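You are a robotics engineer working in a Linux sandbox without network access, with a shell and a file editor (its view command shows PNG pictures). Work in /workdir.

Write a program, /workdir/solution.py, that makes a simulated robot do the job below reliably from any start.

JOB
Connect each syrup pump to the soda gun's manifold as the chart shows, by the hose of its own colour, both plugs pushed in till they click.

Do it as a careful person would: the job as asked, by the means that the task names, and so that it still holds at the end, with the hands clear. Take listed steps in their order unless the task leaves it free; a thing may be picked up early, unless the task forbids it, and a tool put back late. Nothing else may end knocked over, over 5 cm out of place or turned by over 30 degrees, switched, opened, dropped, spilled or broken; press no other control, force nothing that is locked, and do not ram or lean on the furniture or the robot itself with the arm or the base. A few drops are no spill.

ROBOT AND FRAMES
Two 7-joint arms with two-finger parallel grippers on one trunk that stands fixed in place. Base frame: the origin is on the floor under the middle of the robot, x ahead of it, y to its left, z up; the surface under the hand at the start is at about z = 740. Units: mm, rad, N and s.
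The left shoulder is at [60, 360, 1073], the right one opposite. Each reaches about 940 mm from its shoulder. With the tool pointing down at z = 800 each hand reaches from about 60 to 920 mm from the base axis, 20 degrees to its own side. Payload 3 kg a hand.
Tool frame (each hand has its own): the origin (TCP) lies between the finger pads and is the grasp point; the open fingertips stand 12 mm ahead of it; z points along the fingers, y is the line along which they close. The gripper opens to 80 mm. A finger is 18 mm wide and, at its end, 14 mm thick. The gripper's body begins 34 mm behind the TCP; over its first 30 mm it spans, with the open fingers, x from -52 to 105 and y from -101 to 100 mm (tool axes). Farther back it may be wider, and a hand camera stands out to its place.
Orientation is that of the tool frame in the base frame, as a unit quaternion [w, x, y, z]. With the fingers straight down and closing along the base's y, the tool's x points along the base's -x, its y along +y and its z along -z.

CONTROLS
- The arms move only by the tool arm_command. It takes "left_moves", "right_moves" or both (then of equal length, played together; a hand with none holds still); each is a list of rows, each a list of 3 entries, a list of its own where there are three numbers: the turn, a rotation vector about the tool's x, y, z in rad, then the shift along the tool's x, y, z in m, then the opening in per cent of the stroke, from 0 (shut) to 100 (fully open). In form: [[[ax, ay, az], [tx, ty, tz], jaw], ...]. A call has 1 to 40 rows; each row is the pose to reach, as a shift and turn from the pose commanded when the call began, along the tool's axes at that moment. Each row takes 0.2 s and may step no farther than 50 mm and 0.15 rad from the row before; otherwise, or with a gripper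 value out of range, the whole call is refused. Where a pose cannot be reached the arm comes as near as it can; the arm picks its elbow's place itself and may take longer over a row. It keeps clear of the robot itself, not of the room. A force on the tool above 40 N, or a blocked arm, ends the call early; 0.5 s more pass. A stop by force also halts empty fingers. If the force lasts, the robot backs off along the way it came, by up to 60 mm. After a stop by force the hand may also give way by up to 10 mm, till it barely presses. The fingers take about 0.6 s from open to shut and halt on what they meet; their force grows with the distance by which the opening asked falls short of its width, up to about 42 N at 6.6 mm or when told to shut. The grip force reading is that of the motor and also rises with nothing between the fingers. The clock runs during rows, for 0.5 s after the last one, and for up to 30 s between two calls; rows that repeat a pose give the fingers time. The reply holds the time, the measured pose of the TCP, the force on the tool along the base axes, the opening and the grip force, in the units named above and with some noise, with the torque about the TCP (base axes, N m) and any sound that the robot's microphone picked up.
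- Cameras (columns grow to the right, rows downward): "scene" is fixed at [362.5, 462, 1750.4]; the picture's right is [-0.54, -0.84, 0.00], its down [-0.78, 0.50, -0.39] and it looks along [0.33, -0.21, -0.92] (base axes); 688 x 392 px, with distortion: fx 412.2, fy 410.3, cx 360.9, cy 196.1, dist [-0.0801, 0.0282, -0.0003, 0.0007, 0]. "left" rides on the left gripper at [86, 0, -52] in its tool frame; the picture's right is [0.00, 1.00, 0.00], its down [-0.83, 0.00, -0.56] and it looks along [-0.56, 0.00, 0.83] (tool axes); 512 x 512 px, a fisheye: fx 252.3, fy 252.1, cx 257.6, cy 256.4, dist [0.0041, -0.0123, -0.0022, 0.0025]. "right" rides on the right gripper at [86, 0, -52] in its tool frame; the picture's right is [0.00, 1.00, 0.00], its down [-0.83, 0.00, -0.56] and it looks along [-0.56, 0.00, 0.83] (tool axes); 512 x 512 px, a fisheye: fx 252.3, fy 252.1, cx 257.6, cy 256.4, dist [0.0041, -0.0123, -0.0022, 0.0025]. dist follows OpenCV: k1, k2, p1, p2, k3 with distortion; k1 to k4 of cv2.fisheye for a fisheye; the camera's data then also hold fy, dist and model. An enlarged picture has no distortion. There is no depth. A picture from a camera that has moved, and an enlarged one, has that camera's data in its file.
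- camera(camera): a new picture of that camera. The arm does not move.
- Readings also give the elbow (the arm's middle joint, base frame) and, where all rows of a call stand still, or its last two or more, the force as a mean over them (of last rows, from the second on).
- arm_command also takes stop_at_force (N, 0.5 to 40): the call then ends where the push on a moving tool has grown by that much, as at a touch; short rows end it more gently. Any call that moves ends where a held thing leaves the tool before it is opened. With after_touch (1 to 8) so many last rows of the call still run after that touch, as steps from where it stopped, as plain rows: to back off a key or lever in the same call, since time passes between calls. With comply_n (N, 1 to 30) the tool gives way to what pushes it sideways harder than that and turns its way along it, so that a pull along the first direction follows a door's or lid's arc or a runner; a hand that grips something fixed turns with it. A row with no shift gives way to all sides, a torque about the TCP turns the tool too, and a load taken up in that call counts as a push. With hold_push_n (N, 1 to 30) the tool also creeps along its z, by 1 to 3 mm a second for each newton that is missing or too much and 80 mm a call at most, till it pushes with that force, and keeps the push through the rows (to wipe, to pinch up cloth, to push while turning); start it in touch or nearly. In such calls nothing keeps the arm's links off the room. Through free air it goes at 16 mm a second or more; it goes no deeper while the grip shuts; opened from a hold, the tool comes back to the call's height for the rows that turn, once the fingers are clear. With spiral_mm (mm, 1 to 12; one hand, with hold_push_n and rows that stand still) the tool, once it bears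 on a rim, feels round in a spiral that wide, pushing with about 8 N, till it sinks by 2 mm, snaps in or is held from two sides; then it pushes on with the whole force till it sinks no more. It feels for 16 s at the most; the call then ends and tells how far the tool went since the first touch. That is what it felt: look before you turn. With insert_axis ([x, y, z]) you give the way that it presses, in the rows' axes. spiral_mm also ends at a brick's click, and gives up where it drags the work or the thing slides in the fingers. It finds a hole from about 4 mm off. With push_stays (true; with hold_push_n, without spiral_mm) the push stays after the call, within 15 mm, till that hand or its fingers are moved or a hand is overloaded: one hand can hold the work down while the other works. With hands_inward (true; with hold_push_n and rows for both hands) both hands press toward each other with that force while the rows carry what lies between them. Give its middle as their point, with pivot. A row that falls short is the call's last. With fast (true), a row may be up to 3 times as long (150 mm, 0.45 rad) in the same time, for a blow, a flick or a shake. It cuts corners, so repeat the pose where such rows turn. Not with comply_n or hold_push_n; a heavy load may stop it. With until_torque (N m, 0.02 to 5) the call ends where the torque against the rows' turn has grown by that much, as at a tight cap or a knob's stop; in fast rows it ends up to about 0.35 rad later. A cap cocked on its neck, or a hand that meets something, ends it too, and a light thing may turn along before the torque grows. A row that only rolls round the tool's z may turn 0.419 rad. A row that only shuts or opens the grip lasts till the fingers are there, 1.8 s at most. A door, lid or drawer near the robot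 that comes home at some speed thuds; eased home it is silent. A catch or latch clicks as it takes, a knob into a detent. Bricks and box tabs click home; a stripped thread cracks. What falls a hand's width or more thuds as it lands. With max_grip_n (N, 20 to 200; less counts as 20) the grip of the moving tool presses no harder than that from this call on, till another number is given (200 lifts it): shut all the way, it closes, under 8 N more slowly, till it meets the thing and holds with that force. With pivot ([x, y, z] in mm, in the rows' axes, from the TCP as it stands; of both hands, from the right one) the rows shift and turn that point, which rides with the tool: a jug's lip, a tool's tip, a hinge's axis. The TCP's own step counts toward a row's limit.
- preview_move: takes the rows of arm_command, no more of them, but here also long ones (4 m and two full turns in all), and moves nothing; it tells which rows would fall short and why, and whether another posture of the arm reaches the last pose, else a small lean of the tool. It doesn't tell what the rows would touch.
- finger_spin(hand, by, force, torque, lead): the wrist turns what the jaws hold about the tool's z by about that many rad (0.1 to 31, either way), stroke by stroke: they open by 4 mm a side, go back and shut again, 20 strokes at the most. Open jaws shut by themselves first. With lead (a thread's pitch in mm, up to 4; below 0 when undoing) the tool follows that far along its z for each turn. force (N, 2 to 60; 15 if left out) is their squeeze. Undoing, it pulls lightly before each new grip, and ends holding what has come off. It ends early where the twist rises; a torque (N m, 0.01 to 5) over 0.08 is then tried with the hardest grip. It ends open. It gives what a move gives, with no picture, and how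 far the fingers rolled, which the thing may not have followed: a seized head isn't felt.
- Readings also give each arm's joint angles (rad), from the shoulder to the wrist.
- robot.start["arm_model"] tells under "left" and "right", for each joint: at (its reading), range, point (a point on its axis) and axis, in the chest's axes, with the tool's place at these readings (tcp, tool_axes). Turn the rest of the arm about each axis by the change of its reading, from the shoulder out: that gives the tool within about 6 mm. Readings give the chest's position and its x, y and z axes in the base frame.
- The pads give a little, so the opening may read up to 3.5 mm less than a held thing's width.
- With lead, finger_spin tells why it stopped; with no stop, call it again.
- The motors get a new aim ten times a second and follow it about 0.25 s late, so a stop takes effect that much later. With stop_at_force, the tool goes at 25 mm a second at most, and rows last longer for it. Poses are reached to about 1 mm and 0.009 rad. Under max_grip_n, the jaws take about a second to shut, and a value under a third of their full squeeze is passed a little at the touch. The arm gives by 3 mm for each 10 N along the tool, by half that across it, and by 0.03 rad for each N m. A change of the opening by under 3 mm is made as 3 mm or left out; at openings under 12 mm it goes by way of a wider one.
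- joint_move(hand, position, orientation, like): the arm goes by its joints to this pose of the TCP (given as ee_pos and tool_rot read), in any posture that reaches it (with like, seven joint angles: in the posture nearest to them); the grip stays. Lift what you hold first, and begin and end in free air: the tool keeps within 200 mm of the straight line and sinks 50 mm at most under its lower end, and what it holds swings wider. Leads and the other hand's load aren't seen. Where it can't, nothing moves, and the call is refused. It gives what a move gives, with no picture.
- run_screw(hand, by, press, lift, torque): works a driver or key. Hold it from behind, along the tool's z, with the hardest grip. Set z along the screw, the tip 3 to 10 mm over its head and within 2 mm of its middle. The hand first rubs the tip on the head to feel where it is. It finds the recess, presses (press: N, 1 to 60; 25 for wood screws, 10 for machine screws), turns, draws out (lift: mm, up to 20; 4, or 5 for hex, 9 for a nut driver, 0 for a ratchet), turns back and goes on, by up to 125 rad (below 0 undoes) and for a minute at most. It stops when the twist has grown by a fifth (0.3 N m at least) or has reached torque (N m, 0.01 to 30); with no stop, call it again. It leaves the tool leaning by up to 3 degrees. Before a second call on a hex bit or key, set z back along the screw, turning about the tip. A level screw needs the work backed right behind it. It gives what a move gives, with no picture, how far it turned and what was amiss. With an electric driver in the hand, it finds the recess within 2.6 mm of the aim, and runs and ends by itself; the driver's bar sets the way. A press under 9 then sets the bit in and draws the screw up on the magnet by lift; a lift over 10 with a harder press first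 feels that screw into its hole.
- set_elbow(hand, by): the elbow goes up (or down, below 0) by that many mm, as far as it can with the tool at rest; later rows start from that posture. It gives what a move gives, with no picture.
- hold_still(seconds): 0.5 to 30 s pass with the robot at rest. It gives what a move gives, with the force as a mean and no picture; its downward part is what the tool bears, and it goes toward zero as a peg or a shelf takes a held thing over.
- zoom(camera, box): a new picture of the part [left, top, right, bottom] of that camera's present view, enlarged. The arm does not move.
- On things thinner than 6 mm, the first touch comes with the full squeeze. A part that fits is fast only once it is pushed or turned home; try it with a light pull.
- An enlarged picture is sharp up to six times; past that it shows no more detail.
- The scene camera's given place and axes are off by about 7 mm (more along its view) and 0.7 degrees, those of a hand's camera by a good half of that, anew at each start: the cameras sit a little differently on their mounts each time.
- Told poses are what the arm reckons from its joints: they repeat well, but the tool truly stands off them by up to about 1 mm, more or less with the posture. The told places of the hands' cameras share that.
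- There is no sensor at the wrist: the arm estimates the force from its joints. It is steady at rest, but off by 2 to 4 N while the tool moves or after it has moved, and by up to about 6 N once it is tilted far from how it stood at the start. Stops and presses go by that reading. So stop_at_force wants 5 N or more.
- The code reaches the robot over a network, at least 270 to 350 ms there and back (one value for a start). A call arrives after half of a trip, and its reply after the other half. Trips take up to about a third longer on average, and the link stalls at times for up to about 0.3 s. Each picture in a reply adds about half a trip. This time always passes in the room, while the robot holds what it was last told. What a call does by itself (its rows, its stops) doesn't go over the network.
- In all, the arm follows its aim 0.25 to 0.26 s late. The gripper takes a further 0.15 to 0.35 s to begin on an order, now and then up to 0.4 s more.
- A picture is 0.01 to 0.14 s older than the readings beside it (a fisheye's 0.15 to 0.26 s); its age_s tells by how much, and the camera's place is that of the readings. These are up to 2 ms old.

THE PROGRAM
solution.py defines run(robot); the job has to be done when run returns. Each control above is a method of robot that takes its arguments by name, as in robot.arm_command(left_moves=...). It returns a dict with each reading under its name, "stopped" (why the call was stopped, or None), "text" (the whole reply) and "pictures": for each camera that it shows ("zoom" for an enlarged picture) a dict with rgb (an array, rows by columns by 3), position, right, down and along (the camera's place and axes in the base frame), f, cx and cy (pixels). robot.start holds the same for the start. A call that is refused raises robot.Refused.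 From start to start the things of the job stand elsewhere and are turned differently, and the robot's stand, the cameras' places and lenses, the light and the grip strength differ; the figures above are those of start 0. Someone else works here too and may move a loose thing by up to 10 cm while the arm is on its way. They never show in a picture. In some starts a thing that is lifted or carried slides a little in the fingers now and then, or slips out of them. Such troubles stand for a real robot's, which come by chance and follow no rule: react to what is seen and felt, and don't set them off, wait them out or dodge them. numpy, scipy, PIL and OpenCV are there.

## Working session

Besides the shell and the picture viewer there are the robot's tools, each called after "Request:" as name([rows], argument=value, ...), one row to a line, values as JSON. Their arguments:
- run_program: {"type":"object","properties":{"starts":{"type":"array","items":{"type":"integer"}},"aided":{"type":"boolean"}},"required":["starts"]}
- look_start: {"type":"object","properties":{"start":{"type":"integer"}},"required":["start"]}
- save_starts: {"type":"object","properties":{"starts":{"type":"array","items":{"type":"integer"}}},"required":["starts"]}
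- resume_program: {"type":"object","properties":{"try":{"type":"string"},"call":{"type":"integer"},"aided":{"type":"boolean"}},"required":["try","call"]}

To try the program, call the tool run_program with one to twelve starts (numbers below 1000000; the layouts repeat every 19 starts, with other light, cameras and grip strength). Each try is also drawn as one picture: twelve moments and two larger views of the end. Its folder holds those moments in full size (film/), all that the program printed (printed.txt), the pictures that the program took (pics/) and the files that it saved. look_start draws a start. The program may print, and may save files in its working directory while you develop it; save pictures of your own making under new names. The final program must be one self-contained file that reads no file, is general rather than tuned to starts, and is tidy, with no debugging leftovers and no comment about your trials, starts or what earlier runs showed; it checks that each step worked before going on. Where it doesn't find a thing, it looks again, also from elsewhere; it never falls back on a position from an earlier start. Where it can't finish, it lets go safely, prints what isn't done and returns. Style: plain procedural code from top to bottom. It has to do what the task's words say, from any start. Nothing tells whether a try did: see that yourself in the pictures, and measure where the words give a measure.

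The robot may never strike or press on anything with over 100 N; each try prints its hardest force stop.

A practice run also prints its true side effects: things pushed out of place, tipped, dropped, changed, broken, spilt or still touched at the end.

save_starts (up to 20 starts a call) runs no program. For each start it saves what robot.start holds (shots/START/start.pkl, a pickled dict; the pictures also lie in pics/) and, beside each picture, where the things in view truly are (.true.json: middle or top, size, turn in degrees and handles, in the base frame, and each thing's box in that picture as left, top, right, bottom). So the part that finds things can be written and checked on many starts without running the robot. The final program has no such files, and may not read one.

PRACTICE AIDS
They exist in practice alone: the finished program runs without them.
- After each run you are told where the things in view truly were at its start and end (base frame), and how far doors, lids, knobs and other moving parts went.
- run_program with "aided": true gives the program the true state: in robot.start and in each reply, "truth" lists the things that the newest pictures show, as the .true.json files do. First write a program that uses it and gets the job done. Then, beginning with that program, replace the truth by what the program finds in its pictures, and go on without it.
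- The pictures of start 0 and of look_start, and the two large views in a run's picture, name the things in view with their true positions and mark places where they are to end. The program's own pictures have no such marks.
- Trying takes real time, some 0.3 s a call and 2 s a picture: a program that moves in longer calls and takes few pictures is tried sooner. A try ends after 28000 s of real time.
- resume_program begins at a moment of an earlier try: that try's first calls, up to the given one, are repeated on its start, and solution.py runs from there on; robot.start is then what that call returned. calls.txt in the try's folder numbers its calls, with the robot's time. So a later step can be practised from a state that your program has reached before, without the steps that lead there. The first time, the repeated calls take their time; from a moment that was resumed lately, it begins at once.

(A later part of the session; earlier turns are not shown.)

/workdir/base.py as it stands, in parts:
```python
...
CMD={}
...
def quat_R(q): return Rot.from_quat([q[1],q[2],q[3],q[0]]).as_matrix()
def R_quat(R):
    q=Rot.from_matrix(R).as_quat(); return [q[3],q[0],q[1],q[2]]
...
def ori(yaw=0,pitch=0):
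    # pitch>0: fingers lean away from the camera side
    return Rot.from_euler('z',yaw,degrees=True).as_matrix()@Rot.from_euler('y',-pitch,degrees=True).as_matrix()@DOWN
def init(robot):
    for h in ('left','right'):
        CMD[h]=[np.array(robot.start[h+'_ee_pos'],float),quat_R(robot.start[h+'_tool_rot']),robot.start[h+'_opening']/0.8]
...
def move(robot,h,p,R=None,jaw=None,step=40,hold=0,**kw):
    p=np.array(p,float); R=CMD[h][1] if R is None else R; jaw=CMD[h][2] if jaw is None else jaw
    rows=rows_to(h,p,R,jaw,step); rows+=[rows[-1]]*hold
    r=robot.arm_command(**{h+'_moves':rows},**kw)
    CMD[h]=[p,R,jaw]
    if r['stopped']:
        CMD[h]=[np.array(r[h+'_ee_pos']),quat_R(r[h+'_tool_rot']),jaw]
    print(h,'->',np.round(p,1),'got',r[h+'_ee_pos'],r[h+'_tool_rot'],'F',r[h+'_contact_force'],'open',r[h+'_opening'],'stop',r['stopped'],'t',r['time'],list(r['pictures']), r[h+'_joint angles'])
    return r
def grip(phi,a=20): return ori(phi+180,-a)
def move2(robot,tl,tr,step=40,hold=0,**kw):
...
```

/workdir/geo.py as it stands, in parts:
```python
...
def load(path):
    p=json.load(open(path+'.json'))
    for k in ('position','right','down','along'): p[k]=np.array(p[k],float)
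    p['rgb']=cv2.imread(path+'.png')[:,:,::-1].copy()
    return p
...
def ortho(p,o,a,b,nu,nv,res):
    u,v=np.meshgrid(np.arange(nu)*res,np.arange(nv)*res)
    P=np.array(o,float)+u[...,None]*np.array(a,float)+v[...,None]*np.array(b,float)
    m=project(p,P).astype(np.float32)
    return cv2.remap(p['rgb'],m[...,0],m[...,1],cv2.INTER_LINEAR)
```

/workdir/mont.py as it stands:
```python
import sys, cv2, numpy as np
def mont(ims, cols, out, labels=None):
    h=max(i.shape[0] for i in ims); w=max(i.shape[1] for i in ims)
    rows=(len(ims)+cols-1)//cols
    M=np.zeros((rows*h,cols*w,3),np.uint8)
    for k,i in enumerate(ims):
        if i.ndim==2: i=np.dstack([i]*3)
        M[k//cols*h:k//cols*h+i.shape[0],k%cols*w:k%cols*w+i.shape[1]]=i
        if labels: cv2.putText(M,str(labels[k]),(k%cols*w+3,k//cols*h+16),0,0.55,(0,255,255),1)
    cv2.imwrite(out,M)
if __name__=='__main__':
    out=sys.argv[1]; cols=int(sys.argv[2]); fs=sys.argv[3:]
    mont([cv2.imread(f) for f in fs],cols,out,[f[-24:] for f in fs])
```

View /workdir/v/a.png

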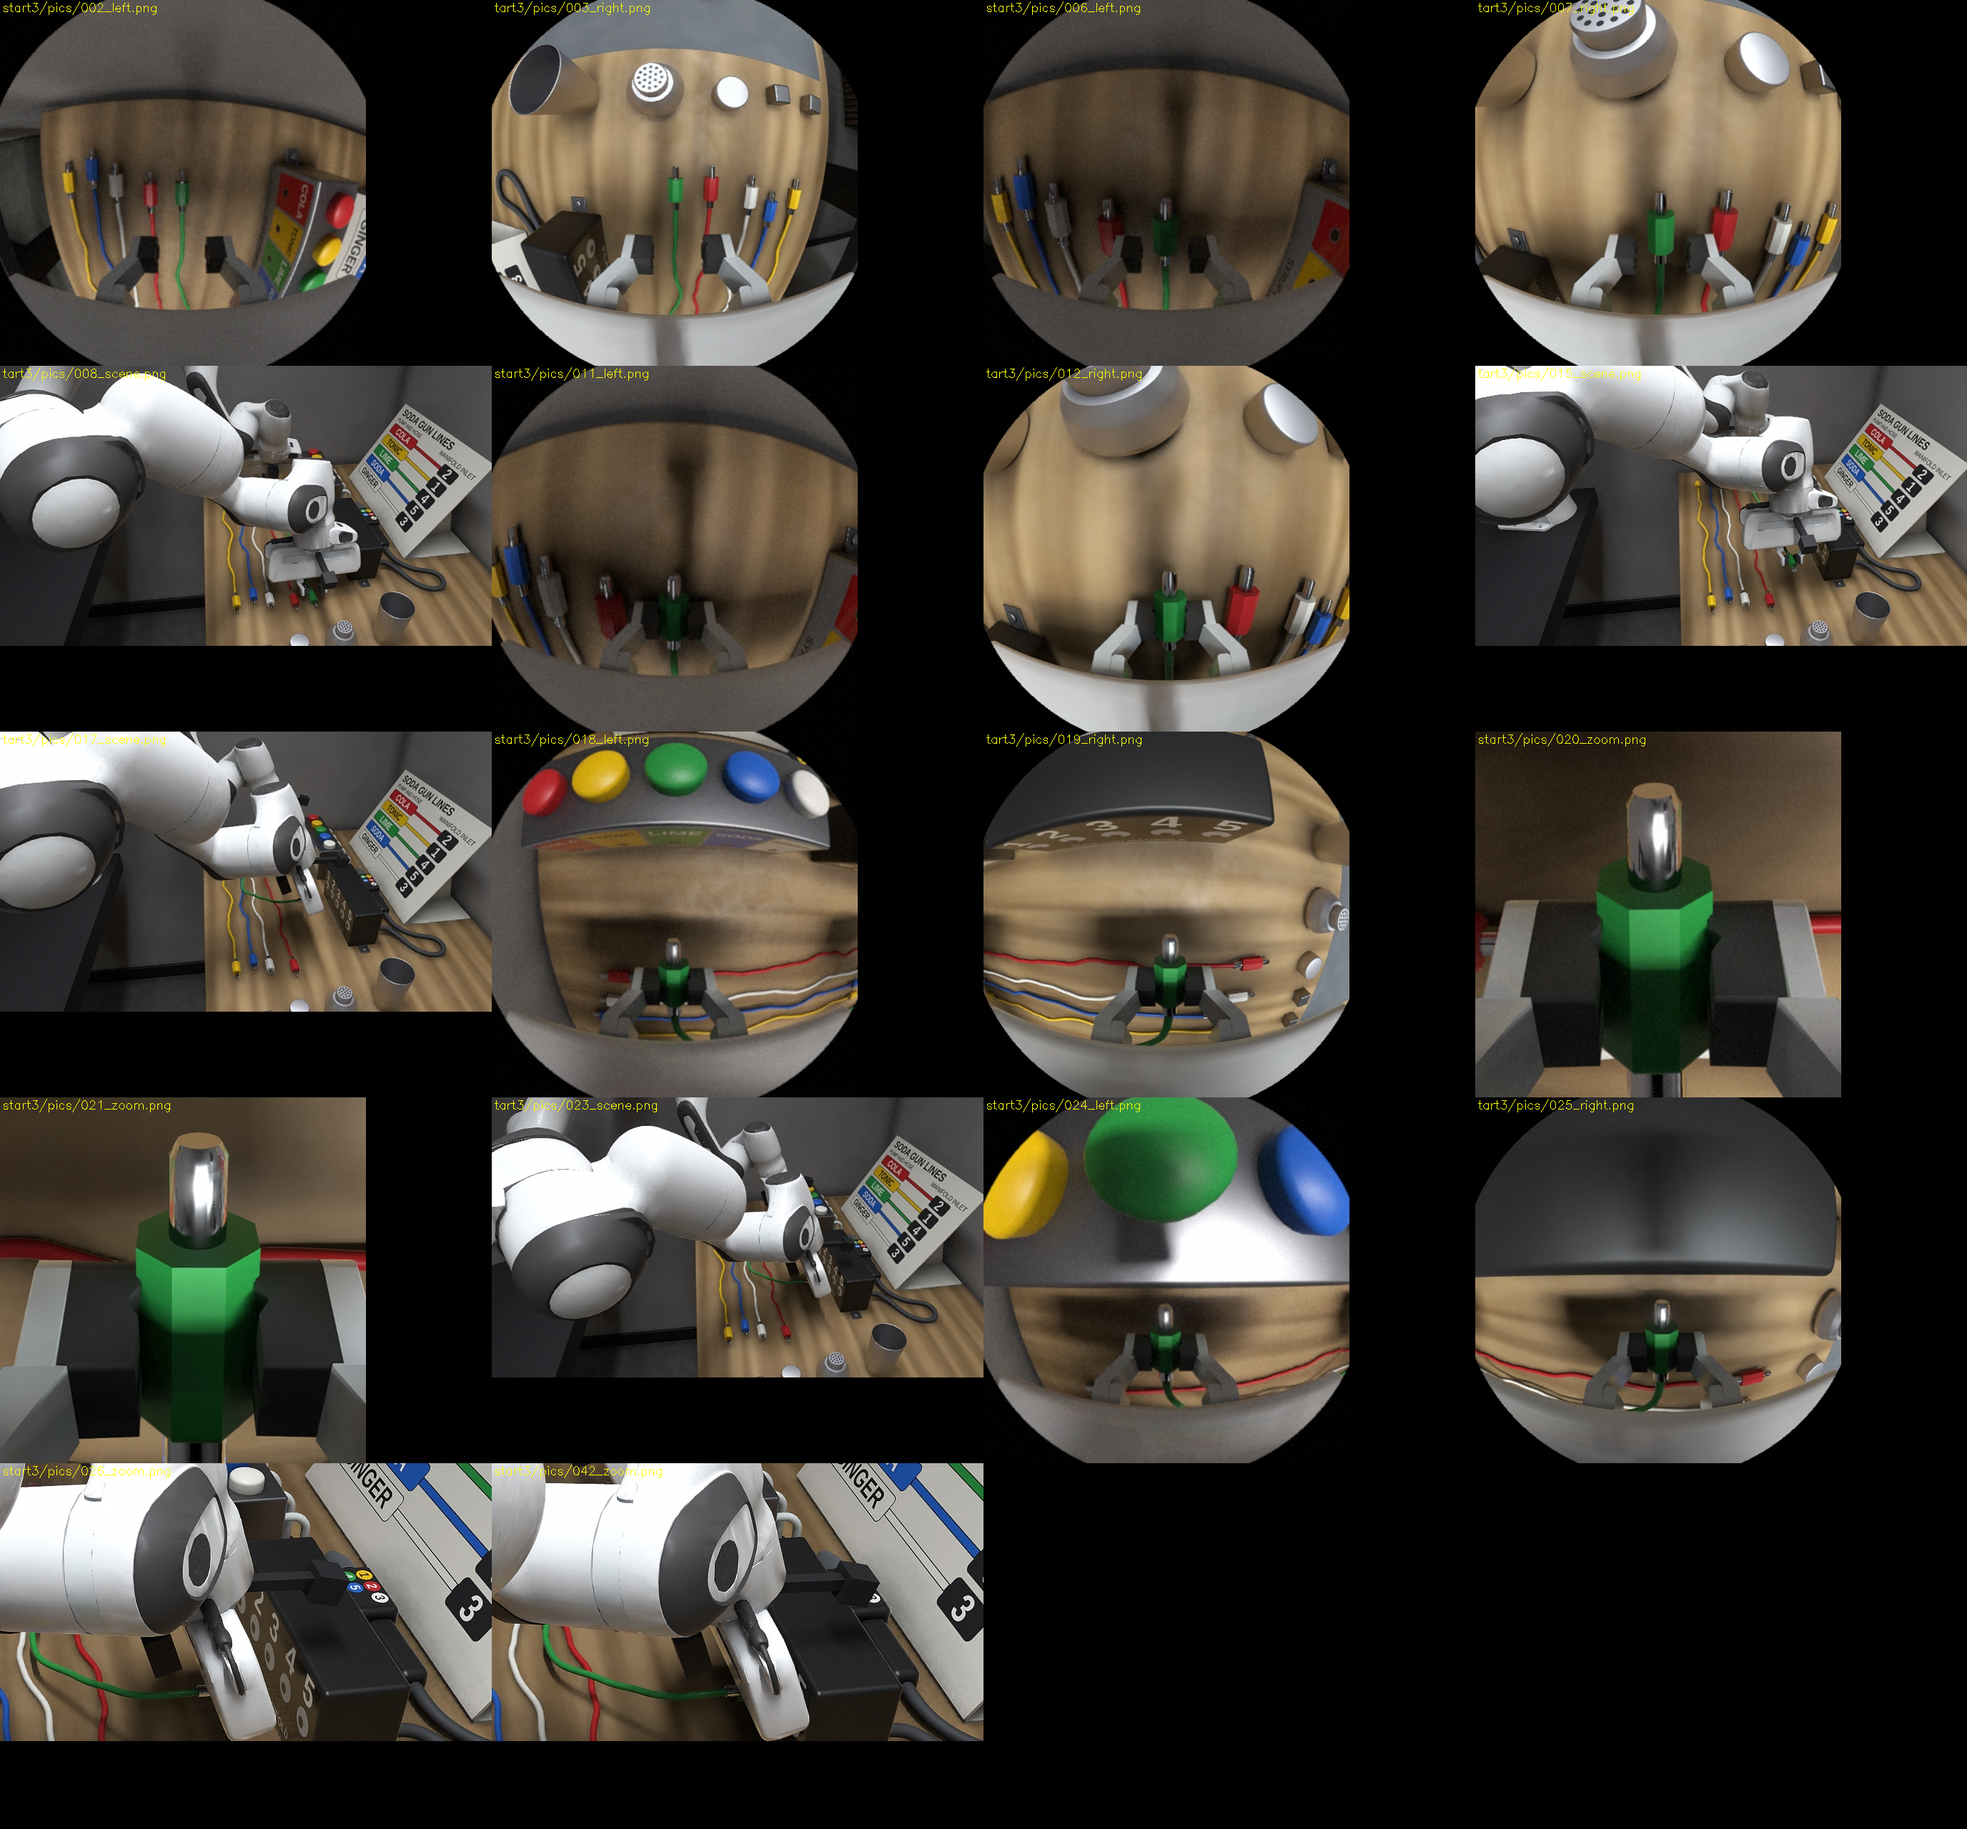

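```bash
cd /workdir; cat runs/004_start3/calls.txt | tail -3; python3 - <<'E'
from geo import *
from mont import mont
import pickle
ims=[]
for s in [0,3,9,7]:
  for c in ['left']:
    p=pickle.load(open(f'shots/{s}/start.pkl','rb'))['pictures'][c]
    for z in [740,0]:
        im=ortho(p,[1200,900,z],[0,-1,0],[-1,0,0],600,600,2)[:,:,::-1].copy()
        im=np.clip(255*(im/255.)**0.6,0,255).astype(np.uint8)
        for y in range(-200,900,100): cv2.line(im,((900-y)//2,0),((900-y)//2,600),(0,120,120)); cv2.putText(im,str(y),((900-y)//2,595),0,0.4,(0,255,255))
        for x in range(0,1200,100): cv2.line(im,(0,(1200-x)//2),(600,(1200-x)//2),(0,120,120)); cv2.putText(im,str(x),(0,(1200-x)//2),0,0.4,(0,255,255))
        ims.append(im)
mont(ims,4,'v/a.png')
E
```

```text
35 38.9 s arm_command
36 40.3 s arm_command
37 40.6 s zoom
```

View /workdir/v/a.png

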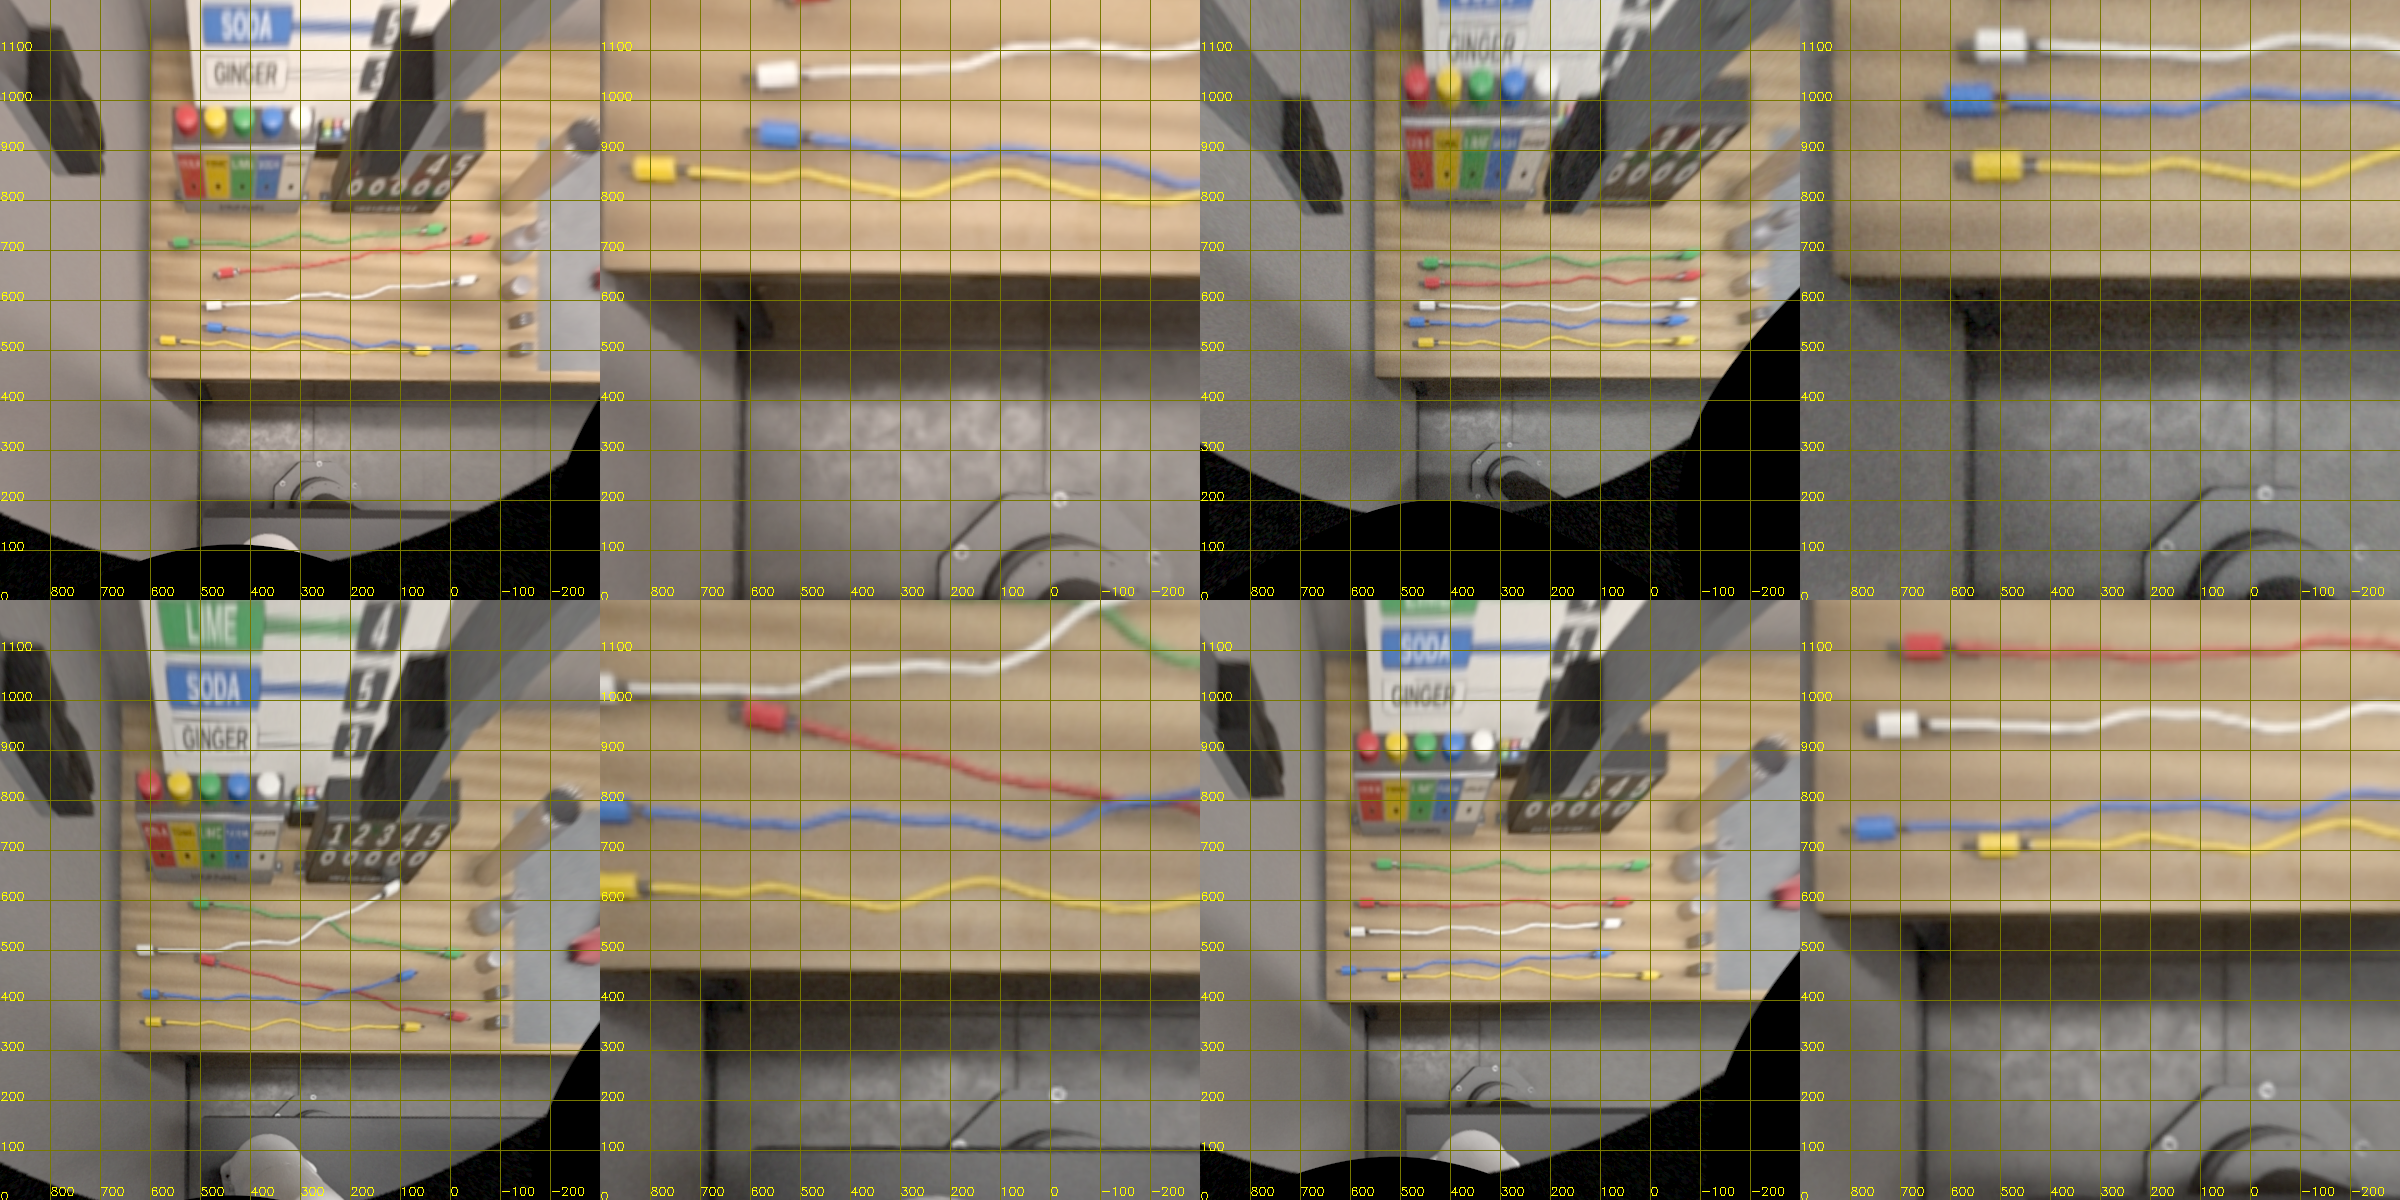

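```bash
cd /workdir; cat >> base.py <<'E'
def extra(r):
    skip=('time','left_','right_','chest','right joints','left joints')
    return [l for l in r['text'].split('\n') if not l.startswith(skip)]
def tr(r,name):
    return [(t['centre'],t.get('yaw'),t.get('tilt')) for t in r.get('truth',[]) if t['name']==name+' hose plug'] if isinstance(r.get('truth'),list) else r.get('truth')
E
cat base.py geo.py > solution.py; cat >> solution.py <<'E'
def run(robot):
    print(robot.start.keys())
    r=robot.hold_still(seconds=0.5)
    CMD['right']=[np.array([766,43,795.9]),grip(0),0]
    CMD['left']=[np.array(r['left_ee_pos']),quat_R(r['left_tool_rot']),0]
    for x in range(767,776,1):
        r=move(robot,'right',[x,43,795.9],hold=2)
        print(extra(r))
        if r['stopped'] or 'click' in r['text']: break
    r=move(robot,'right',[x+1,43,795.9],hold=2);print(extra(r))
    for x in [762,760,758,757,756,755,754,753,752,750,748]:
        r=move(robot,'right',[x,45,797],hold=2);print(extra(r))
    r=robot.camera(camera='right'); print(r['truth'])
    r=robot.joint_move(hand='left',position=[690,370,855],orientation=R_quat(grip(0)),like=[0,0.55,0,2.1,0,0.2,-3.1]); print(r['text'])
    r=robot.joint_move(hand='left',position=[690,370,855],orientation=R_quat(grip(0)),like=[0.3,0.55,-0.3,2.1,0.5,0.2,-3.5]); print(r['text'])
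    r=robot.camera(camera='scene')
E
```

```text
(no output)
```

Request:
resume_program(try="runs/004_start3", call=37, aided=true)

```text
start 3: the program ran to its end; ended at 77 s after 26 calls; force stops 0; side effects: green line a is still touched; green line b is still touched; picture: runs/005_start3/film.png
truly, at the start (base frame, mm): red hose middle [634.0, 189.0, 744.0]; red hose plug middle [628.0, 442.0, 748.0], turned 1.0 degrees; red hose plug middle [641.0, -64.0, 748.0], turned -179.0 degrees; yellow hose middle [512.0, 201.0, 744.0]; yellow hose plug middle [510.0, 454.0, 748.0], turned 1.0 degrees; yellow hose plug middle [514.0, -52.0, 748.0], turned -179.0 degrees; green hose middle [674.0, 192.0, 744.0]; green hose plug middle [666.0, 445.0, 748.0], turned 2.0 degrees; green hose plug middle [683.0, -61.0, 748.0], turned -178.0 degrees; blue hose middle [552.0, 218.0, 744.0]; blue hose plug middle [550.0, 471.0, 748.0], turned 0.0 degrees; blue hose plug middle [553.0, -35.0, 748.0], turned -180.0 degrees; white hose middle [586.0, 199.0, 744.0]; white hose plug middle [583.0, 452.0, 748.0], turned 0.0 degrees; white hose plug middle [588.0, -54.0, 748.0], turned -180.0 degrees; steel cube middle [502.0, -185.0, 752.0], turned -94.0 degrees
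truly, at the end (base frame, mm): red hose middle [634.0, 189.0, 744.0]; red hose plug middle [628.0, 442.0, 748.0], turned 1.0 degrees; red hose plug middle [641.0, -64.0, 748.0], turned -179.0 degrees; yellow hose middle [512.0, 201.0, 744.0]; yellow hose plug middle [510.0, 454.0, 748.0], turned 1.0 degrees; yellow hose plug middle [514.0, -52.0, 748.0], turned -179.0 degrees; green hose middle [621.0, 204.0, 800.0]; green hose plug middle [693.0, 370.0, 848.0], turned -90.0 degrees; green hose plug middle [751.0, 45.0, 791.0], turned -90.0 degrees; blue hose middle [552.0, 218.0, 744.0]; blue hose plug middle [550.0, 471.0, 748.0], turned 0.0 degrees; blue hose plug middle [553.0, -35.0, 748.0], turned -180.0 degrees; white hose middle [586.0, 199.0, 744.0]; white hose plug middle [583.0, 452.0, 748.0], turned 0.0 degrees; white hose plug middle [588.0, -54.0, 748.0], turned -180.0 degrees; soda gun middle [912.0, 169.0, 757.0], turned -90.0 degrees
e': 'blue hose plug', 'centre': [550.0, 471.0, 748.0], 'size': [17.0, 17.0, 52.0], 'yaw': 0.0, 'tilt': 90, 'foot_top_z': [740.0, 757.0]}, {'name': 'blue hose plug', 'centre': [553.0, -35.0, 748.0], 'size': [17.0, 17.0, 52.0], 'yaw': -180.0, 'tilt': 90, 'foot_top_z': [740.0, 757.0]}, {'name': 'white hose', 'centre': [586.0, 199.0, 744.0], 'corners': [[583.0, 427.0, 748.0], [587.0, -29.0, 748.0], [587.0, -29.0, 748.0], [583.0, 427.0, 748.0]], 'top_z': 748.0}, {'name': 'white hose plug', 'centre': [583.0, 452.0, 748.0], 'size': [17.0, 17.0, 52.0], 'yaw': 0.0, 'tilt': 90, 'foot_top_z': [740.0, 757.0]}, {'name': 'white hose plug', 'centre': [588.0, -54.0, 748.0], 'size': [17.0, 17.0, 52.0], 'yaw': -180.0, 'tilt': 90, 'foot_top_z': [740.0, 757.0]}, {'name': 'soda gun', 'centre': [912.0, 169.0, 757.0], 'size': [198.0, 44.0, 34.0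], 'yaw': -90.0, 'tilt': 0, 'foot_top_z': [740.0, 774.0]}]
time: 74.8
left_ee_pos: [690.4, 370.3, 855.3]
left_tool_rot: [0.001, 0.985, 0.002, 0.173]
left_contact_force: [0.2, -0.3, -0.8]
left_torque: [0.1, -0.19, 0.08]
left_opening: 15.6
left_finger_force: 38.2
left_joint angles: [-0.075, 0.478, 0.051, 2.155, -0.07, 0.161, -3.103]
left_elbow: [278.0, 372.1, 1314.9]
right_ee_pos: [748.6, 45.5, 798.3]
right_tool_rot: [0.0, 0.986, 0.001, 0.168]
right_contact_force: [1.4, 0.8, -1.5]
right_torque: [-0.24, 0.08, -0.02]
right_opening: 15.6
right_finger_force: 37.9
right_joint angles: [0.319, 1.079, 0.333, 1.218, -0.731, 0.679, -2.169]
right_elbow: [351.2, -235.0, 1154.0]
the left forearm leant on something, up to 12 N
chest position: [-0.1, -0.1, 1073.0]
chest axes: [[1.0, 0.0, 0.0], [0.0, 1.0, 0.0], [0.0, 0.0, 1.0]]
hardest press of base, trunk or arm so far: 58 N
stops so far: 1
time: 76.5
left_ee_pos: [690.4, 369.1, 855.3]
left_tool_rot: [0.003, 0.984, -0.001, 0.175]
left_contact_force: [0.5, 0.6, -1.3]
left_torque: [-0.07, -0.08, 0.0]
left_opening: 15.6
left_finger_force: 37.9
left_joint angles: [0.223, 0.492, -0.197, 2.142, 0.428, 0.18, -3.484]
left_elbow: [279.0, 327.0, 1313.1]
right_ee_pos: [748.7, 45.2, 798.3]
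right_tool_rot: [0.0, 0.986, 0.001, 0.168]
right_contact_force: [1.2, 0.5, -1.5]
right_torque: [-0.22, 0.02, -0.01]
right_opening: 15.6
right_finger_force: 37.7
right_joint angles: [0.319, 1.077, 0.333, 1.218, -0.731, 0.679, -2.169]
right_elbow: [351.0, -236.2, 1154.2]
chest position: [-0.1, -0.1, 1073.0]
chest axes: [[1.0, 0.0, 0.0], [0.0, 1.0, 0.0], [0.0, 0.0, 1.0]]
hardest press of base, trunk or arm so far: 58 N
stops so far: 1
```

```bash
cd /workdir; cut -c1-230 runs/005_start3/printed.txt | head -44
```

```text
dict_keys(['stopped', 'text', 'time', 'left_ee_pos', 'left_tool_rot', 'left_contact_force', 'left_torque', 'left_opening', 'left_finger_force', 'left_joint angles', 'left_elbow', 'right_ee_pos', 'right_tool_rot', 'right_contact_fo
right -> [767.   43.  795.9] got [763.3, 45.1, 797.6] [0.001, 0.986, 0.001, 0.165] F [-14.9, 0.6, 3.1] open 15.6 stop None t 43.6 [] [0.323, 1.134, 0.344, 1.115, -0.71, 0.724, -2.218]
['the left forearm leant on something, up to 10 N', 'hardest press of base, trunk or arm so far: 58 N', 'stops so far: 1']
right -> [768.   43.  795.9] got [764.3, 45.1, 797.5] [0.001, 0.986, 0.001, 0.165] F [-15.2, 1.0, 2.8] open 15.6 stop None t 45.1 [] [0.323, 1.138, 0.346, 1.107, -0.709, 0.728, -2.222]
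['the left forearm leant on something, up to 10 N', 'heard: snap', 'hardest press of base, trunk or arm so far: 58 N', 'stops so far: 1']
right -> [769.   43.  795.9] got [765.1, 45.0, 797.4] [0.002, 0.986, 0.001, 0.165] F [-16.0, 0.6, 1.9] open 15.6 stop None t 46.5 [] [0.325, 1.141, 0.346, 1.101, -0.709, 0.73, -2.225]
['the left forearm leant on something, up to 10 N', 'hardest press of base, trunk or arm so far: 58 N', 'stops so far: 1']
right -> [770.   43.  795.9] got [765.1, 45.0, 797.4] [0.002, 0.986, 0.001, 0.165] F [-19.3, -0.7, 2.9] open 15.6 stop None t 47.9 [] [0.325, 1.141, 0.346, 1.101, -0.709, 0.73, -2.224]
['the left forearm leant on something, up to 9 N', 'hardest press of base, trunk or arm so far: 58 N', 'stops so far: 1']
right -> [771.   43.  795.9] got [765.1, 45.0, 797.4] [0.002, 0.986, 0.001, 0.165] F [-22.6, -1.5, 3.5] open 15.6 stop None t 49.3 [] [0.325, 1.143, 0.346, 1.1, -0.709, 0.731, -2.225]
['the left forearm leant on something, up to 8 N', 'hardest press of base, trunk or arm so far: 58 N', 'stops so far: 1']
right -> [772.   43.  795.9] got [765.1, 45.0, 797.4] [0.001, 0.986, 0.001, 0.165] F [-22.4, -1.5, 3.5] open 15.6 stop None t 50.7 [] [0.325, 1.143, 0.346, 1.1, -0.709, 0.731, -2.225]
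['the left forearm leant on something, up to 8 N', 'hardest press of base, trunk or arm so far: 58 N', 'stops so far: 1']
right -> [773.   43.  795.9] got [765.2, 45.1, 797.3] [0.002, 0.987, 0.0, 0.163] F [-26.6, -4.1, 4.6] open 15.6 stop None t 52.1 [] [0.326, 1.145, 0.346, 1.093, -0.707, 0.737, -2.227]
['the left forearm leant on something, up to 8 N', 'hardest press of base, trunk or arm so far: 58 N', 'stops so far: 1']
right -> [774.   43.  795.9] got [765.3, 45.1, 797.2] [0.003, 0.987, 0.0, 0.162] F [-29.2, -4.6, 4.0] open 15.6 stop None t 53.6 [] [0.326, 1.147, 0.347, 1.089, -0.705, 0.742, -2.231]
['the left forearm leant on something, up to 8 N', 'hardest press of base, trunk or arm so far: 58 N', 'stops so far: 1']
right -> [775.   43.  795.9] got [765.5, 45.1, 797.1] [0.003, 0.987, 0.001, 0.161] F [-32.3, -5.4, 4.5] open 15.6 stop None t 55.0 [] [0.326, 1.15, 0.349, 1.086, -0.702, 0.745, -2.236]
['the left forearm leant on something, up to 8 N', 'hardest press of base, trunk or arm so far: 58 N', 'stops so far: 1']
right -> [776.   43.  795.9] got [765.6, 45.1, 797.1] [0.003, 0.987, 0.001, 0.16] F [-35.6, -6.0, 5.4] open 15.6 stop None t 56.4 [] [0.326, 1.152, 0.351, 1.08, -0.7, 0.75, -2.239]
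['the left forearm leant on something, up to 7 N', 'hardest press of base, trunk or arm so far: 58 N', 'stops so far: 1']
right -> [762.  45. 797.] got [765.5, 45.0, 796.9] [0.0, 0.986, 0.001, 0.167] F [10.1, 6.7, -6.3] open 15.6 stop None t 57.9 [] [0.323, 1.138, 0.342, 1.11, -0.712, 0.719, -2.22]
['the left forearm leant on something, up to 17 N', 'hardest press of base, trunk or arm so far: 58 N', 'stops so far: 1']
right -> [760.  45. 797.] got [764.2, 45.0, 796.7] [0.0, 0.986, 0.001, 0.168] F [13.0, 6.7, -6.1] open 15.6 stop None t 59.4 [] [0.323, 1.133, 0.34, 1.119, -0.714, 0.714, -2.215]
['the left forearm leant on something, up to 14 N', 'hardest press of base, trunk or arm so far: 58 N', 'stops so far: 1']
right -> [758.  45. 797.] got [762.2, 44.9, 796.6] [-0.001, 0.986, 0.003, 0.169] F [13.9, 6.0, -6.8] open 15.6 stop None t 60.9 [] [0.321, 1.124, 0.34, 1.138, -0.719, 0.703, -2.208]
['the left forearm leant on something, up to 14 N', 'hardest press of base, trunk or arm so far: 58 N', 'stops so far: 1']
right -> [757.  45. 797.] got [758.3, 44.8, 796.8] [0.0, 0.986, 0.001, 0.168] F [5.2, 3.4, -4.6] open 15.6 stop None t 62.3 [] [0.321, 1.114, 0.339, 1.157, -0.721, 0.7, -2.197]
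['the left forearm leant on something, up to 14 N', 'hardest press of base, trunk or arm so far: 58 N', 'stops so far: 1']
right -> [756.  45. 797.] got [757.6, 44.9, 796.7] [0.0, 0.986, 0.002, 0.168] F [5.2, 3.8, -4.7] open 15.6 stop None t 63.7 [] [0.321, 1.11, 0.339, 1.162, -0.723, 0.698, -2.196]
['the left forearm leant on something, up to 9 N', 'hardest press of base, trunk or arm so far: 58 N', 'stops so far: 1']
right -> [755.  45. 797.] got [756.7, 44.9, 796.7] [0.0, 0.986, 0.002, 0.168] F [5.6, 3.5, -4.9] open 15.6 stop None t 65.1 [] [0.319, 1.107, 0.339, 1.168, -0.723, 0.695, -2.194]
['the left forearm leant on something, up to 9 N', 'hardest press of base, trunk or arm so far: 58 N', 'stops so far: 1']
right -> [754.  45. 797.] got [754.9, 44.9, 796.9] [0.0, 0.986, 0.001, 0.167] F [2.1, 1.8, -3.9] open 15.6 stop None t 66.6 [] [0.319, 1.101, 0.337, 1.178, -0.724, 0.693, -2.189]
['the left forearm leant on something, up to 8 N', 'heard: pop', 'hardest press of base, trunk or arm so far: 58 N', 'stops so far: 1']
right -> [753.  45. 797.] got [753.8, 45.0, 797.0] [0.0, 0.986, 0.001, 0.167] F [1.9, 2.4, -4.1] open 15.6 stop None t 68.0 [] [0.319, 1.098, 0.337, 1.183, -0.724, 0.691, -2.187]
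['the left forearm leant on something, up to 8 N', 'hardest press of base, trunk or arm so far: 58 N', 'stops so far: 1']
right -> [752.  45. 797.] got [753.1, 44.9, 797.9] [0.0, 0.986, 0.001, 0.168] F [0.5, 1.8, -2.4] open 15.6 stop None t 69.5 [] [0.319, 1.093, 0.335, 1.192, -0.728, 0.688, -2.182]
['the left forearm leant on something, up to 8 N', 'hardest press of base, trunk or arm so far: 58 N', 'stops so far: 1']
right -> [750.  45. 797.] got [750.7, 44.9, 798.6] [0.0, 0.986, 0.001, 0.168] F [0.3, 2.2, -1.8] open 15.6 stop None t 70.8 [] [0.319, 1.084, 0.335, 1.206, -0.73, 0.682, -2.176]
['the left forearm leant on something, up to 8 N', 'hardest press of base, trunk or arm so far: 58 N', 'stops so far: 1']
right -> [748.  45. 797.] got [748.7, 45.2, 798.3] [0.0, 0.986, 0.001, 0.168] F [1.2, 1.3, -1.7] open 15.6 stop None t 72.3 [] [0.319, 1.079, 0.333, 1.218, -0.731, 0.679, -2.169]
['the left forearm leant on something, up to 8 N', 'hardest press of base, trunk or arm so far: 58 N', 'stops so far: 1']
[{'name': 'red hose', 'centre': [634.0, 189.0, 744.0], 'corners': [[628.0, 417.0, 748.0], [640.0, -39.0, 748.0], [640.0, -39.0, 748.0], [628.0, 417.0, 748.0]], 'top_z': 748.0}, {'name': 'red hose plug', 'centre': [628.0, 442.0, 74
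```

```bash
cd /workdir; cat > kin.py <<'E'
import numpy as np
from scipy.spatial.transform import Rotation as Rot
def fk(m,chest,q):
    R=np.eye(3); t=np.array(chest,float); pts=[]; ax=[]
    for p,a,d in zip(m['point'],m['axis'],np.array(q)-m['at']):
        p=np.array(p); a=np.array(a)/np.linalg.norm(a)
        pts.append(R@p+t); ax.append(R@a)
        Q=Rot.from_rotvec(a*d).as_matrix()
        t=t+R@(p-Q@p); R=R@Q
    return R@np.array(m['tcp'])+t, R@np.array(m['tool_axes']).T, np.array(pts), np.array(ax)
def ik(m,chest,q,p,R,w=300,it=10):
    q=np.array(q,float)
    for _ in range(it):
        P,Q,pts,ax=fk(m,chest,q)
        e=np.r_[p-P,w*Rot.from_matrix(R@Q.T).as_rotvec()]
        J=np.c_[np.cross(ax,P-pts),w*ax].T
        q+=J.T@np.linalg.solve(J@J.T+25*np.eye(6),e)
    return q
E
python3 - <<'E'
from kin import *
from base import *
s=pickle.load(open('shots/3/start.pkl','rb'))
for h,W in [('left',[([666.1,442,875.4],grip(92)),([666.1,442,755.4],grip(92)),([666.1,432,855.4],grip(92)),([690,370,855],grip(0)),([730,370,805],grip(0))]),('right',[([682.9,-58,875.4],grip(-88)),([682.9,-58,755.4],grip(-88)),([682.9,-48,855.4],grip(-88)),([690,43,855],grip(0)),([728,42,803],grip(0))])]:
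    m=s['arm_model'][h]; q=np.array(m['at']); c=s['chest position']
    for p,R in W:
        P,Q,_,_=fk(m,c,q); rv=Rot.from_matrix(Q.T@R).as_rotvec()
        for k in range(1,31):
            q=ik(m,c,q,P+(np.array(p)-P)*k/30,Q@Rot.from_rotvec(rv*k/30).as_matrix(),it=3)
        print(h,np.round(q,3),np.round(fk(m,c,q)[2][3]))
m=s['arm_model']['left']
print(fk(m,s['chest position'],[-0.449, 0.744, 0.391, 1.906, -0.799, 0.272, -2.595]))
E
```

```text
left [-0.141  0.463  0.076  1.971 -0.562  0.777 -1.191] [ 274.  384. 1319.]
left [-0.103  0.718  0.012  1.904 -0.662  0.604 -1.063] [ 329.  387. 1257.]
left [-0.124  0.501  0.071  1.968 -0.579  0.752 -1.154] [ 283.  382. 1311.]
left [-0.539  0.55   0.463  2.105 -0.765  0.253 -2.601] [ 275.  445. 1304.]
left [-0.442  0.738  0.38   1.912 -0.813  0.255 -2.577] [ 317.  448. 1255.]
right [ 0.452  0.766  0.096  1.425 -0.408  1.159 -0.874] [ 307. -231. 1244.]
right [ 0.464  0.981  0.071  1.367 -0.44   1.007 -0.82 ] [ 333. -217. 1180.]
right [ 0.466  0.814  0.095  1.393 -0.412  1.146 -0.858] [ 312. -225. 1230.]
right [ 0.306  0.802  0.335  1.564 -0.748  0.618 -2.054] [ 320. -249. 1237.]
right [ 0.323  0.994  0.307  1.356 -0.751  0.618 -2.107] [ 344. -239. 1179.]
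(array([730.07309055, 369.54623787, 803.63392704]), array([[ 0.94393267, -0.00244874,  0.33013113],
       [-0.00184652, -0.99999624, -0.00213621],
       [ 0.33013483,  0.00140631, -0.9439335 ]]), array([[  60.1       ,  360.        , 1072.9       ],
       [  60.1       ,  360.        , 1072.9       ],
       [ 252.86077203,  452.91912808, 1305.43675065],
       [ 317.05067181,  448.91614672, 1253.72714897],
       [ 590.89756235,  415.92394466,  974.1440573 ],
       [ 590.89756235,  415.92394466,  974.1440573 ],
       [ 697.06959642,  369.81983694,  898.03045514]]), array([[ 0.        ,  0.        , -1.        ],
       [-0.43404431,  0.90089152,  0.        ],
       [-0.61008309, -0.29397643, -0.73578291],
       [-0.14866554,  0.95459979, -0.25814299],
       [-0.53432564,  0.14210096,  0.83324872],
       [ 0.49272326,  0.85332147,  0.17048827],
       [-0.33013087,  0.00213621,  0.94393275]]))
```

```bash
cd /workdir; cat base.py geo.py > solution.py; cat >> solution.py <<'E'
N=[0]
def survey(robot):
    move2(robot,([590,430,980],ori(0,-15),0),([590,110,980],ori(0,-15),0))
    ims=[]
    for h in ('left','right'):
        r=robot.camera(camera=h); p=r['pictures'][h]
        ims.append(ortho(p,[850,640,745],[0,-1,0],[-1,0,0],840,440,1))
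    im=ims[0].copy(); im[:,370:]=ims[1][:,370:]
    cv2.imwrite(f'top{N[0]}.png',im[:,:,::-1]); N[0]+=1
    print([(t['name'][:3],t['centre'][:2],t['yaw']) for t in r['truth'] if 'plug' in t['name']])
def rake(robot,h,x0,y,x1,R):
    move(robot,h,[x0-10,y,900],R,0)
    move(robot,h,[x0,y,790],R,0)
    move(robot,h,[x0,y,756],R,0,step=12)
    robot.camera(camera=h)
    move(robot,h,[x1,y,756],R,0,step=15)
    robot.camera(camera=h)
    r=move(robot,h,[x1+3,y,830],R,0,step=20); print(extra(r))
def run(robot):
    init(robot)
    survey(robot)
    rake(robot,'left',654+22,490,600,ori(0,20))
    survey(robot)
    rake(robot,'right',666+22,60,610,ori(0,20))
    survey(robot)
    rake(robot,'left',770,274,670,ori(0,20))
    survey(robot)
E
```

```text
(no output)
```

Request:
run_program(starts=[1], aided=true)

```text
start 1: the program ran to its end; ended at 45 s after 33 calls; force stops 0; side effects: none; picture: runs/006_start1/film.png
truly, at the start (base frame, mm): red hose middle [723.0, 210.0, 744.0]; red hose plug middle [720.0, 463.0, 748.0], turned 1.0 degrees; red hose plug middle [729.0, -43.0, 748.0], turned -176.0 degrees; yellow hose middle [469.0, 254.0, 744.0]; yellow hose plug middle [469.0, 507.0, 748.0], turned 0.0 degrees; yellow hose plug middle [470.0, 1.0, 748.0], turned -180.0 degrees; green hose middle [743.0, 309.0, 744.0]; green hose plug middle [745.0, 562.0, 748.0], turned -1.0 degrees; green hose plug middle [758.0, 57.0, 748.0], turned -172.0 degrees; blue hose middle [660.0, 268.0, 744.0]; blue hose plug middle [654.0, 521.0, 748.0], turned 1.0 degrees; blue hose plug middle [666.0, 15.0, 748.0], turned -179.0 degrees; white hose middle [568.0, 298.0, 744.0]; white hose plug middle [556.0, 551.0, 748.0], turned 3.0 degrees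; white hose plug middle [580.0, 46.0, 748.0], turned -177.0 degrees; steel cube middle [502.0, -135.0, 752.0], turned -94.0 degrees
truly, at the end (base frame, mm): red hose middle [677.0, 211.0, 744.0]; red hose plug middle [691.0, 458.0, 748.0], turned -16.0 degrees; red hose plug middle [729.0, -34.0, 748.0], turned -164.0 degrees; yellow hose middle [469.0, 254.0, 744.0]; yellow hose plug middle [469.0, 507.0, 748.0], turned 0.0 degrees; yellow hose plug middle [470.0, 1.0, 748.0], turned -180.0 degrees; green hose middle [694.0, 310.0, 744.0]; green hose plug middle [747.0, 549.0, 748.0], turned -22.0 degrees; green hose plug middle [750.0, 75.0, 748.0], turned -149.0 degrees; blue hose middle [617.0, 272.0, 744.0]; blue hose plug middle [578.0, 517.0, 748.0], turned 20.0 degrees; blue hose plug middle [595.0, 22.0, 748.0], turned 171.0 degrees; white hose middle [568.0, 298.0, 744.0]; white hose plug middle [556.0, 551.0, 748.0], turned 3.0 degrees; white hose plug middle [580.0, 46.0, 748.0], turned -177.0 degrees; steel cap middle [625.0, -125.0, 752.0], turned 90.0 degrees
 [1.7, 1.0, 0.7] open 0.0 stop None t 23.8 [] [0.84, 0.85, -0.199, 1.773, -0.298, 0.276, 1.007]
right -> [613.  60. 830.] got [612.8, 59.3, 829.9] [0.173, 0.001, 0.985, 0.001] F [-0.3, 0.8, 0.4] open 0.0 stop None t 26.0 [] [0.831, 0.686, -0.183, 1.829, -0.29, 0.379, 0.962]
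[]
left -> [590 430 980] got [589.8, 430.0, 980.0] F [0.3, 1.9, -0.3] open 0.0 34.4 stop None t 27.9 [-0.305, 0.208, 0.192, 2.007, -0.073, 1.19, -0.075] [202.0, 388.0, 1366.1]
right -> [590 110 980] got [589.5, 110.8, 980.6] F [0.8, 0.4, -0.8] open 0.0 33.7 stop None t 27.9 [0.611, 0.744, 0.11, 1.173, 0.091, 1.431, 0.675] [280.3, -195.1, 1249.9]
[('red', [720.0, 463.0], 1.0), ('red', [729.0, -43.0], -176.0), ('yel', [469.0, 507.0], 0.0), ('yel', [470.0, 1.0], -180.0), ('gre', [745.0, 562.0], -1.0), ('gre', [758.0, 57.0], -172.0), ('blu', [578.0, 517.0], 20.0), ('blu', [595.0, 22.0], 171.0), ('whi', [556.0, 551.0], 3.0), ('whi', [580.0, 46.0], -177.0)]
left -> [760. 274. 900.] got [760.8, 275.2, 901.0] [0.174, 0.001, 0.985, -0.002] F [1.3, -0.1, -0.4] open 0.0 stop None t 33.2 [] [-0.494, 0.691, 0.667, 1.805, -0.841, 0.539, 0.663]
left -> [770. 274. 790.] got [770.2, 274.0, 790.2] [0.175, 0.002, 0.985, -0.002] F [1.0, 0.6, 0.4] open 0.0 stop None t 34.6 [] [-0.363, 0.911, 0.503, 1.684, -0.995, 0.421, 0.773]
left -> [770. 274. 756.] got [770.4, 275.0, 756.3] [0.175, 0.002, 0.985, -0.002] F [0.3, 1.5, 0.6] open 0.0 stop None t 36.8 [] [-0.325, 0.976, 0.452, 1.641, -1.023, 0.38, 0.801]
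left -> [670. 274. 756.] got [670.0, 274.0, 756.5] [0.175, 0.002, 0.984, -0.002] F [1.8, -0.8, -0.4] open 0.0 stop None t 39.6 [] [-0.274, 0.756, 0.307, 1.993, -1.257, 0.185, 1.133]
left -> [673. 274. 830.] got [672.3, 275.0, 829.5] [0.174, 0.001, 0.985, -0.002] F [1.4, 1.1, -0.5] open 0.0 stop None t 41.8 [] [-0.405, 0.597, 0.471, 2.094, -1.037, 0.276, 0.922]
[]
left -> [590 430 980] got [589.6, 429.5, 980.3] F [0.2, 1.4, -0.4] open 0.0 34.2 stop None t 43.8 [-0.998, 0.328, 0.939, 2.0, -0.29, 1.222, 0.082] [195.9, 447.9, 1356.0]
right -> [590 110 980] got [590.0, 110.0, 980.3] F [-0.2, 1.8, -0.7] open 0.0 33.5 stop None t 43.8 [0.609, 0.745, 0.11, 1.173, 0.093, 1.431, 0.675] [280.0, -194.9, 1250.1]
[('red', [691.0, 458.0], -16.0), ('red', [729.0, -34.0], -164.0), ('yel', [469.0, 507.0], 0.0), ('yel', [470.0, 1.0], -180.0), ('gre', [747.0, 549.0], -22.0), ('gre', [750.0, 75.0], -149.0), ('blu', [578.0, 517.0], 20.0), ('blu', [595.0, 22.0], 171.0), ('whi', [556.0, 551.0], 3.0), ('whi', [580.0, 46.0], -177.0)]
```

```bash
cd /workdir; python3 mont.py v/a.png 2 runs/006_start1/top*.png; python3 mont.py v/b.png 4 $(ls runs/006_start1/pics/*.png | tail -n +4 | head -12)
```

```text
(no output)
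```

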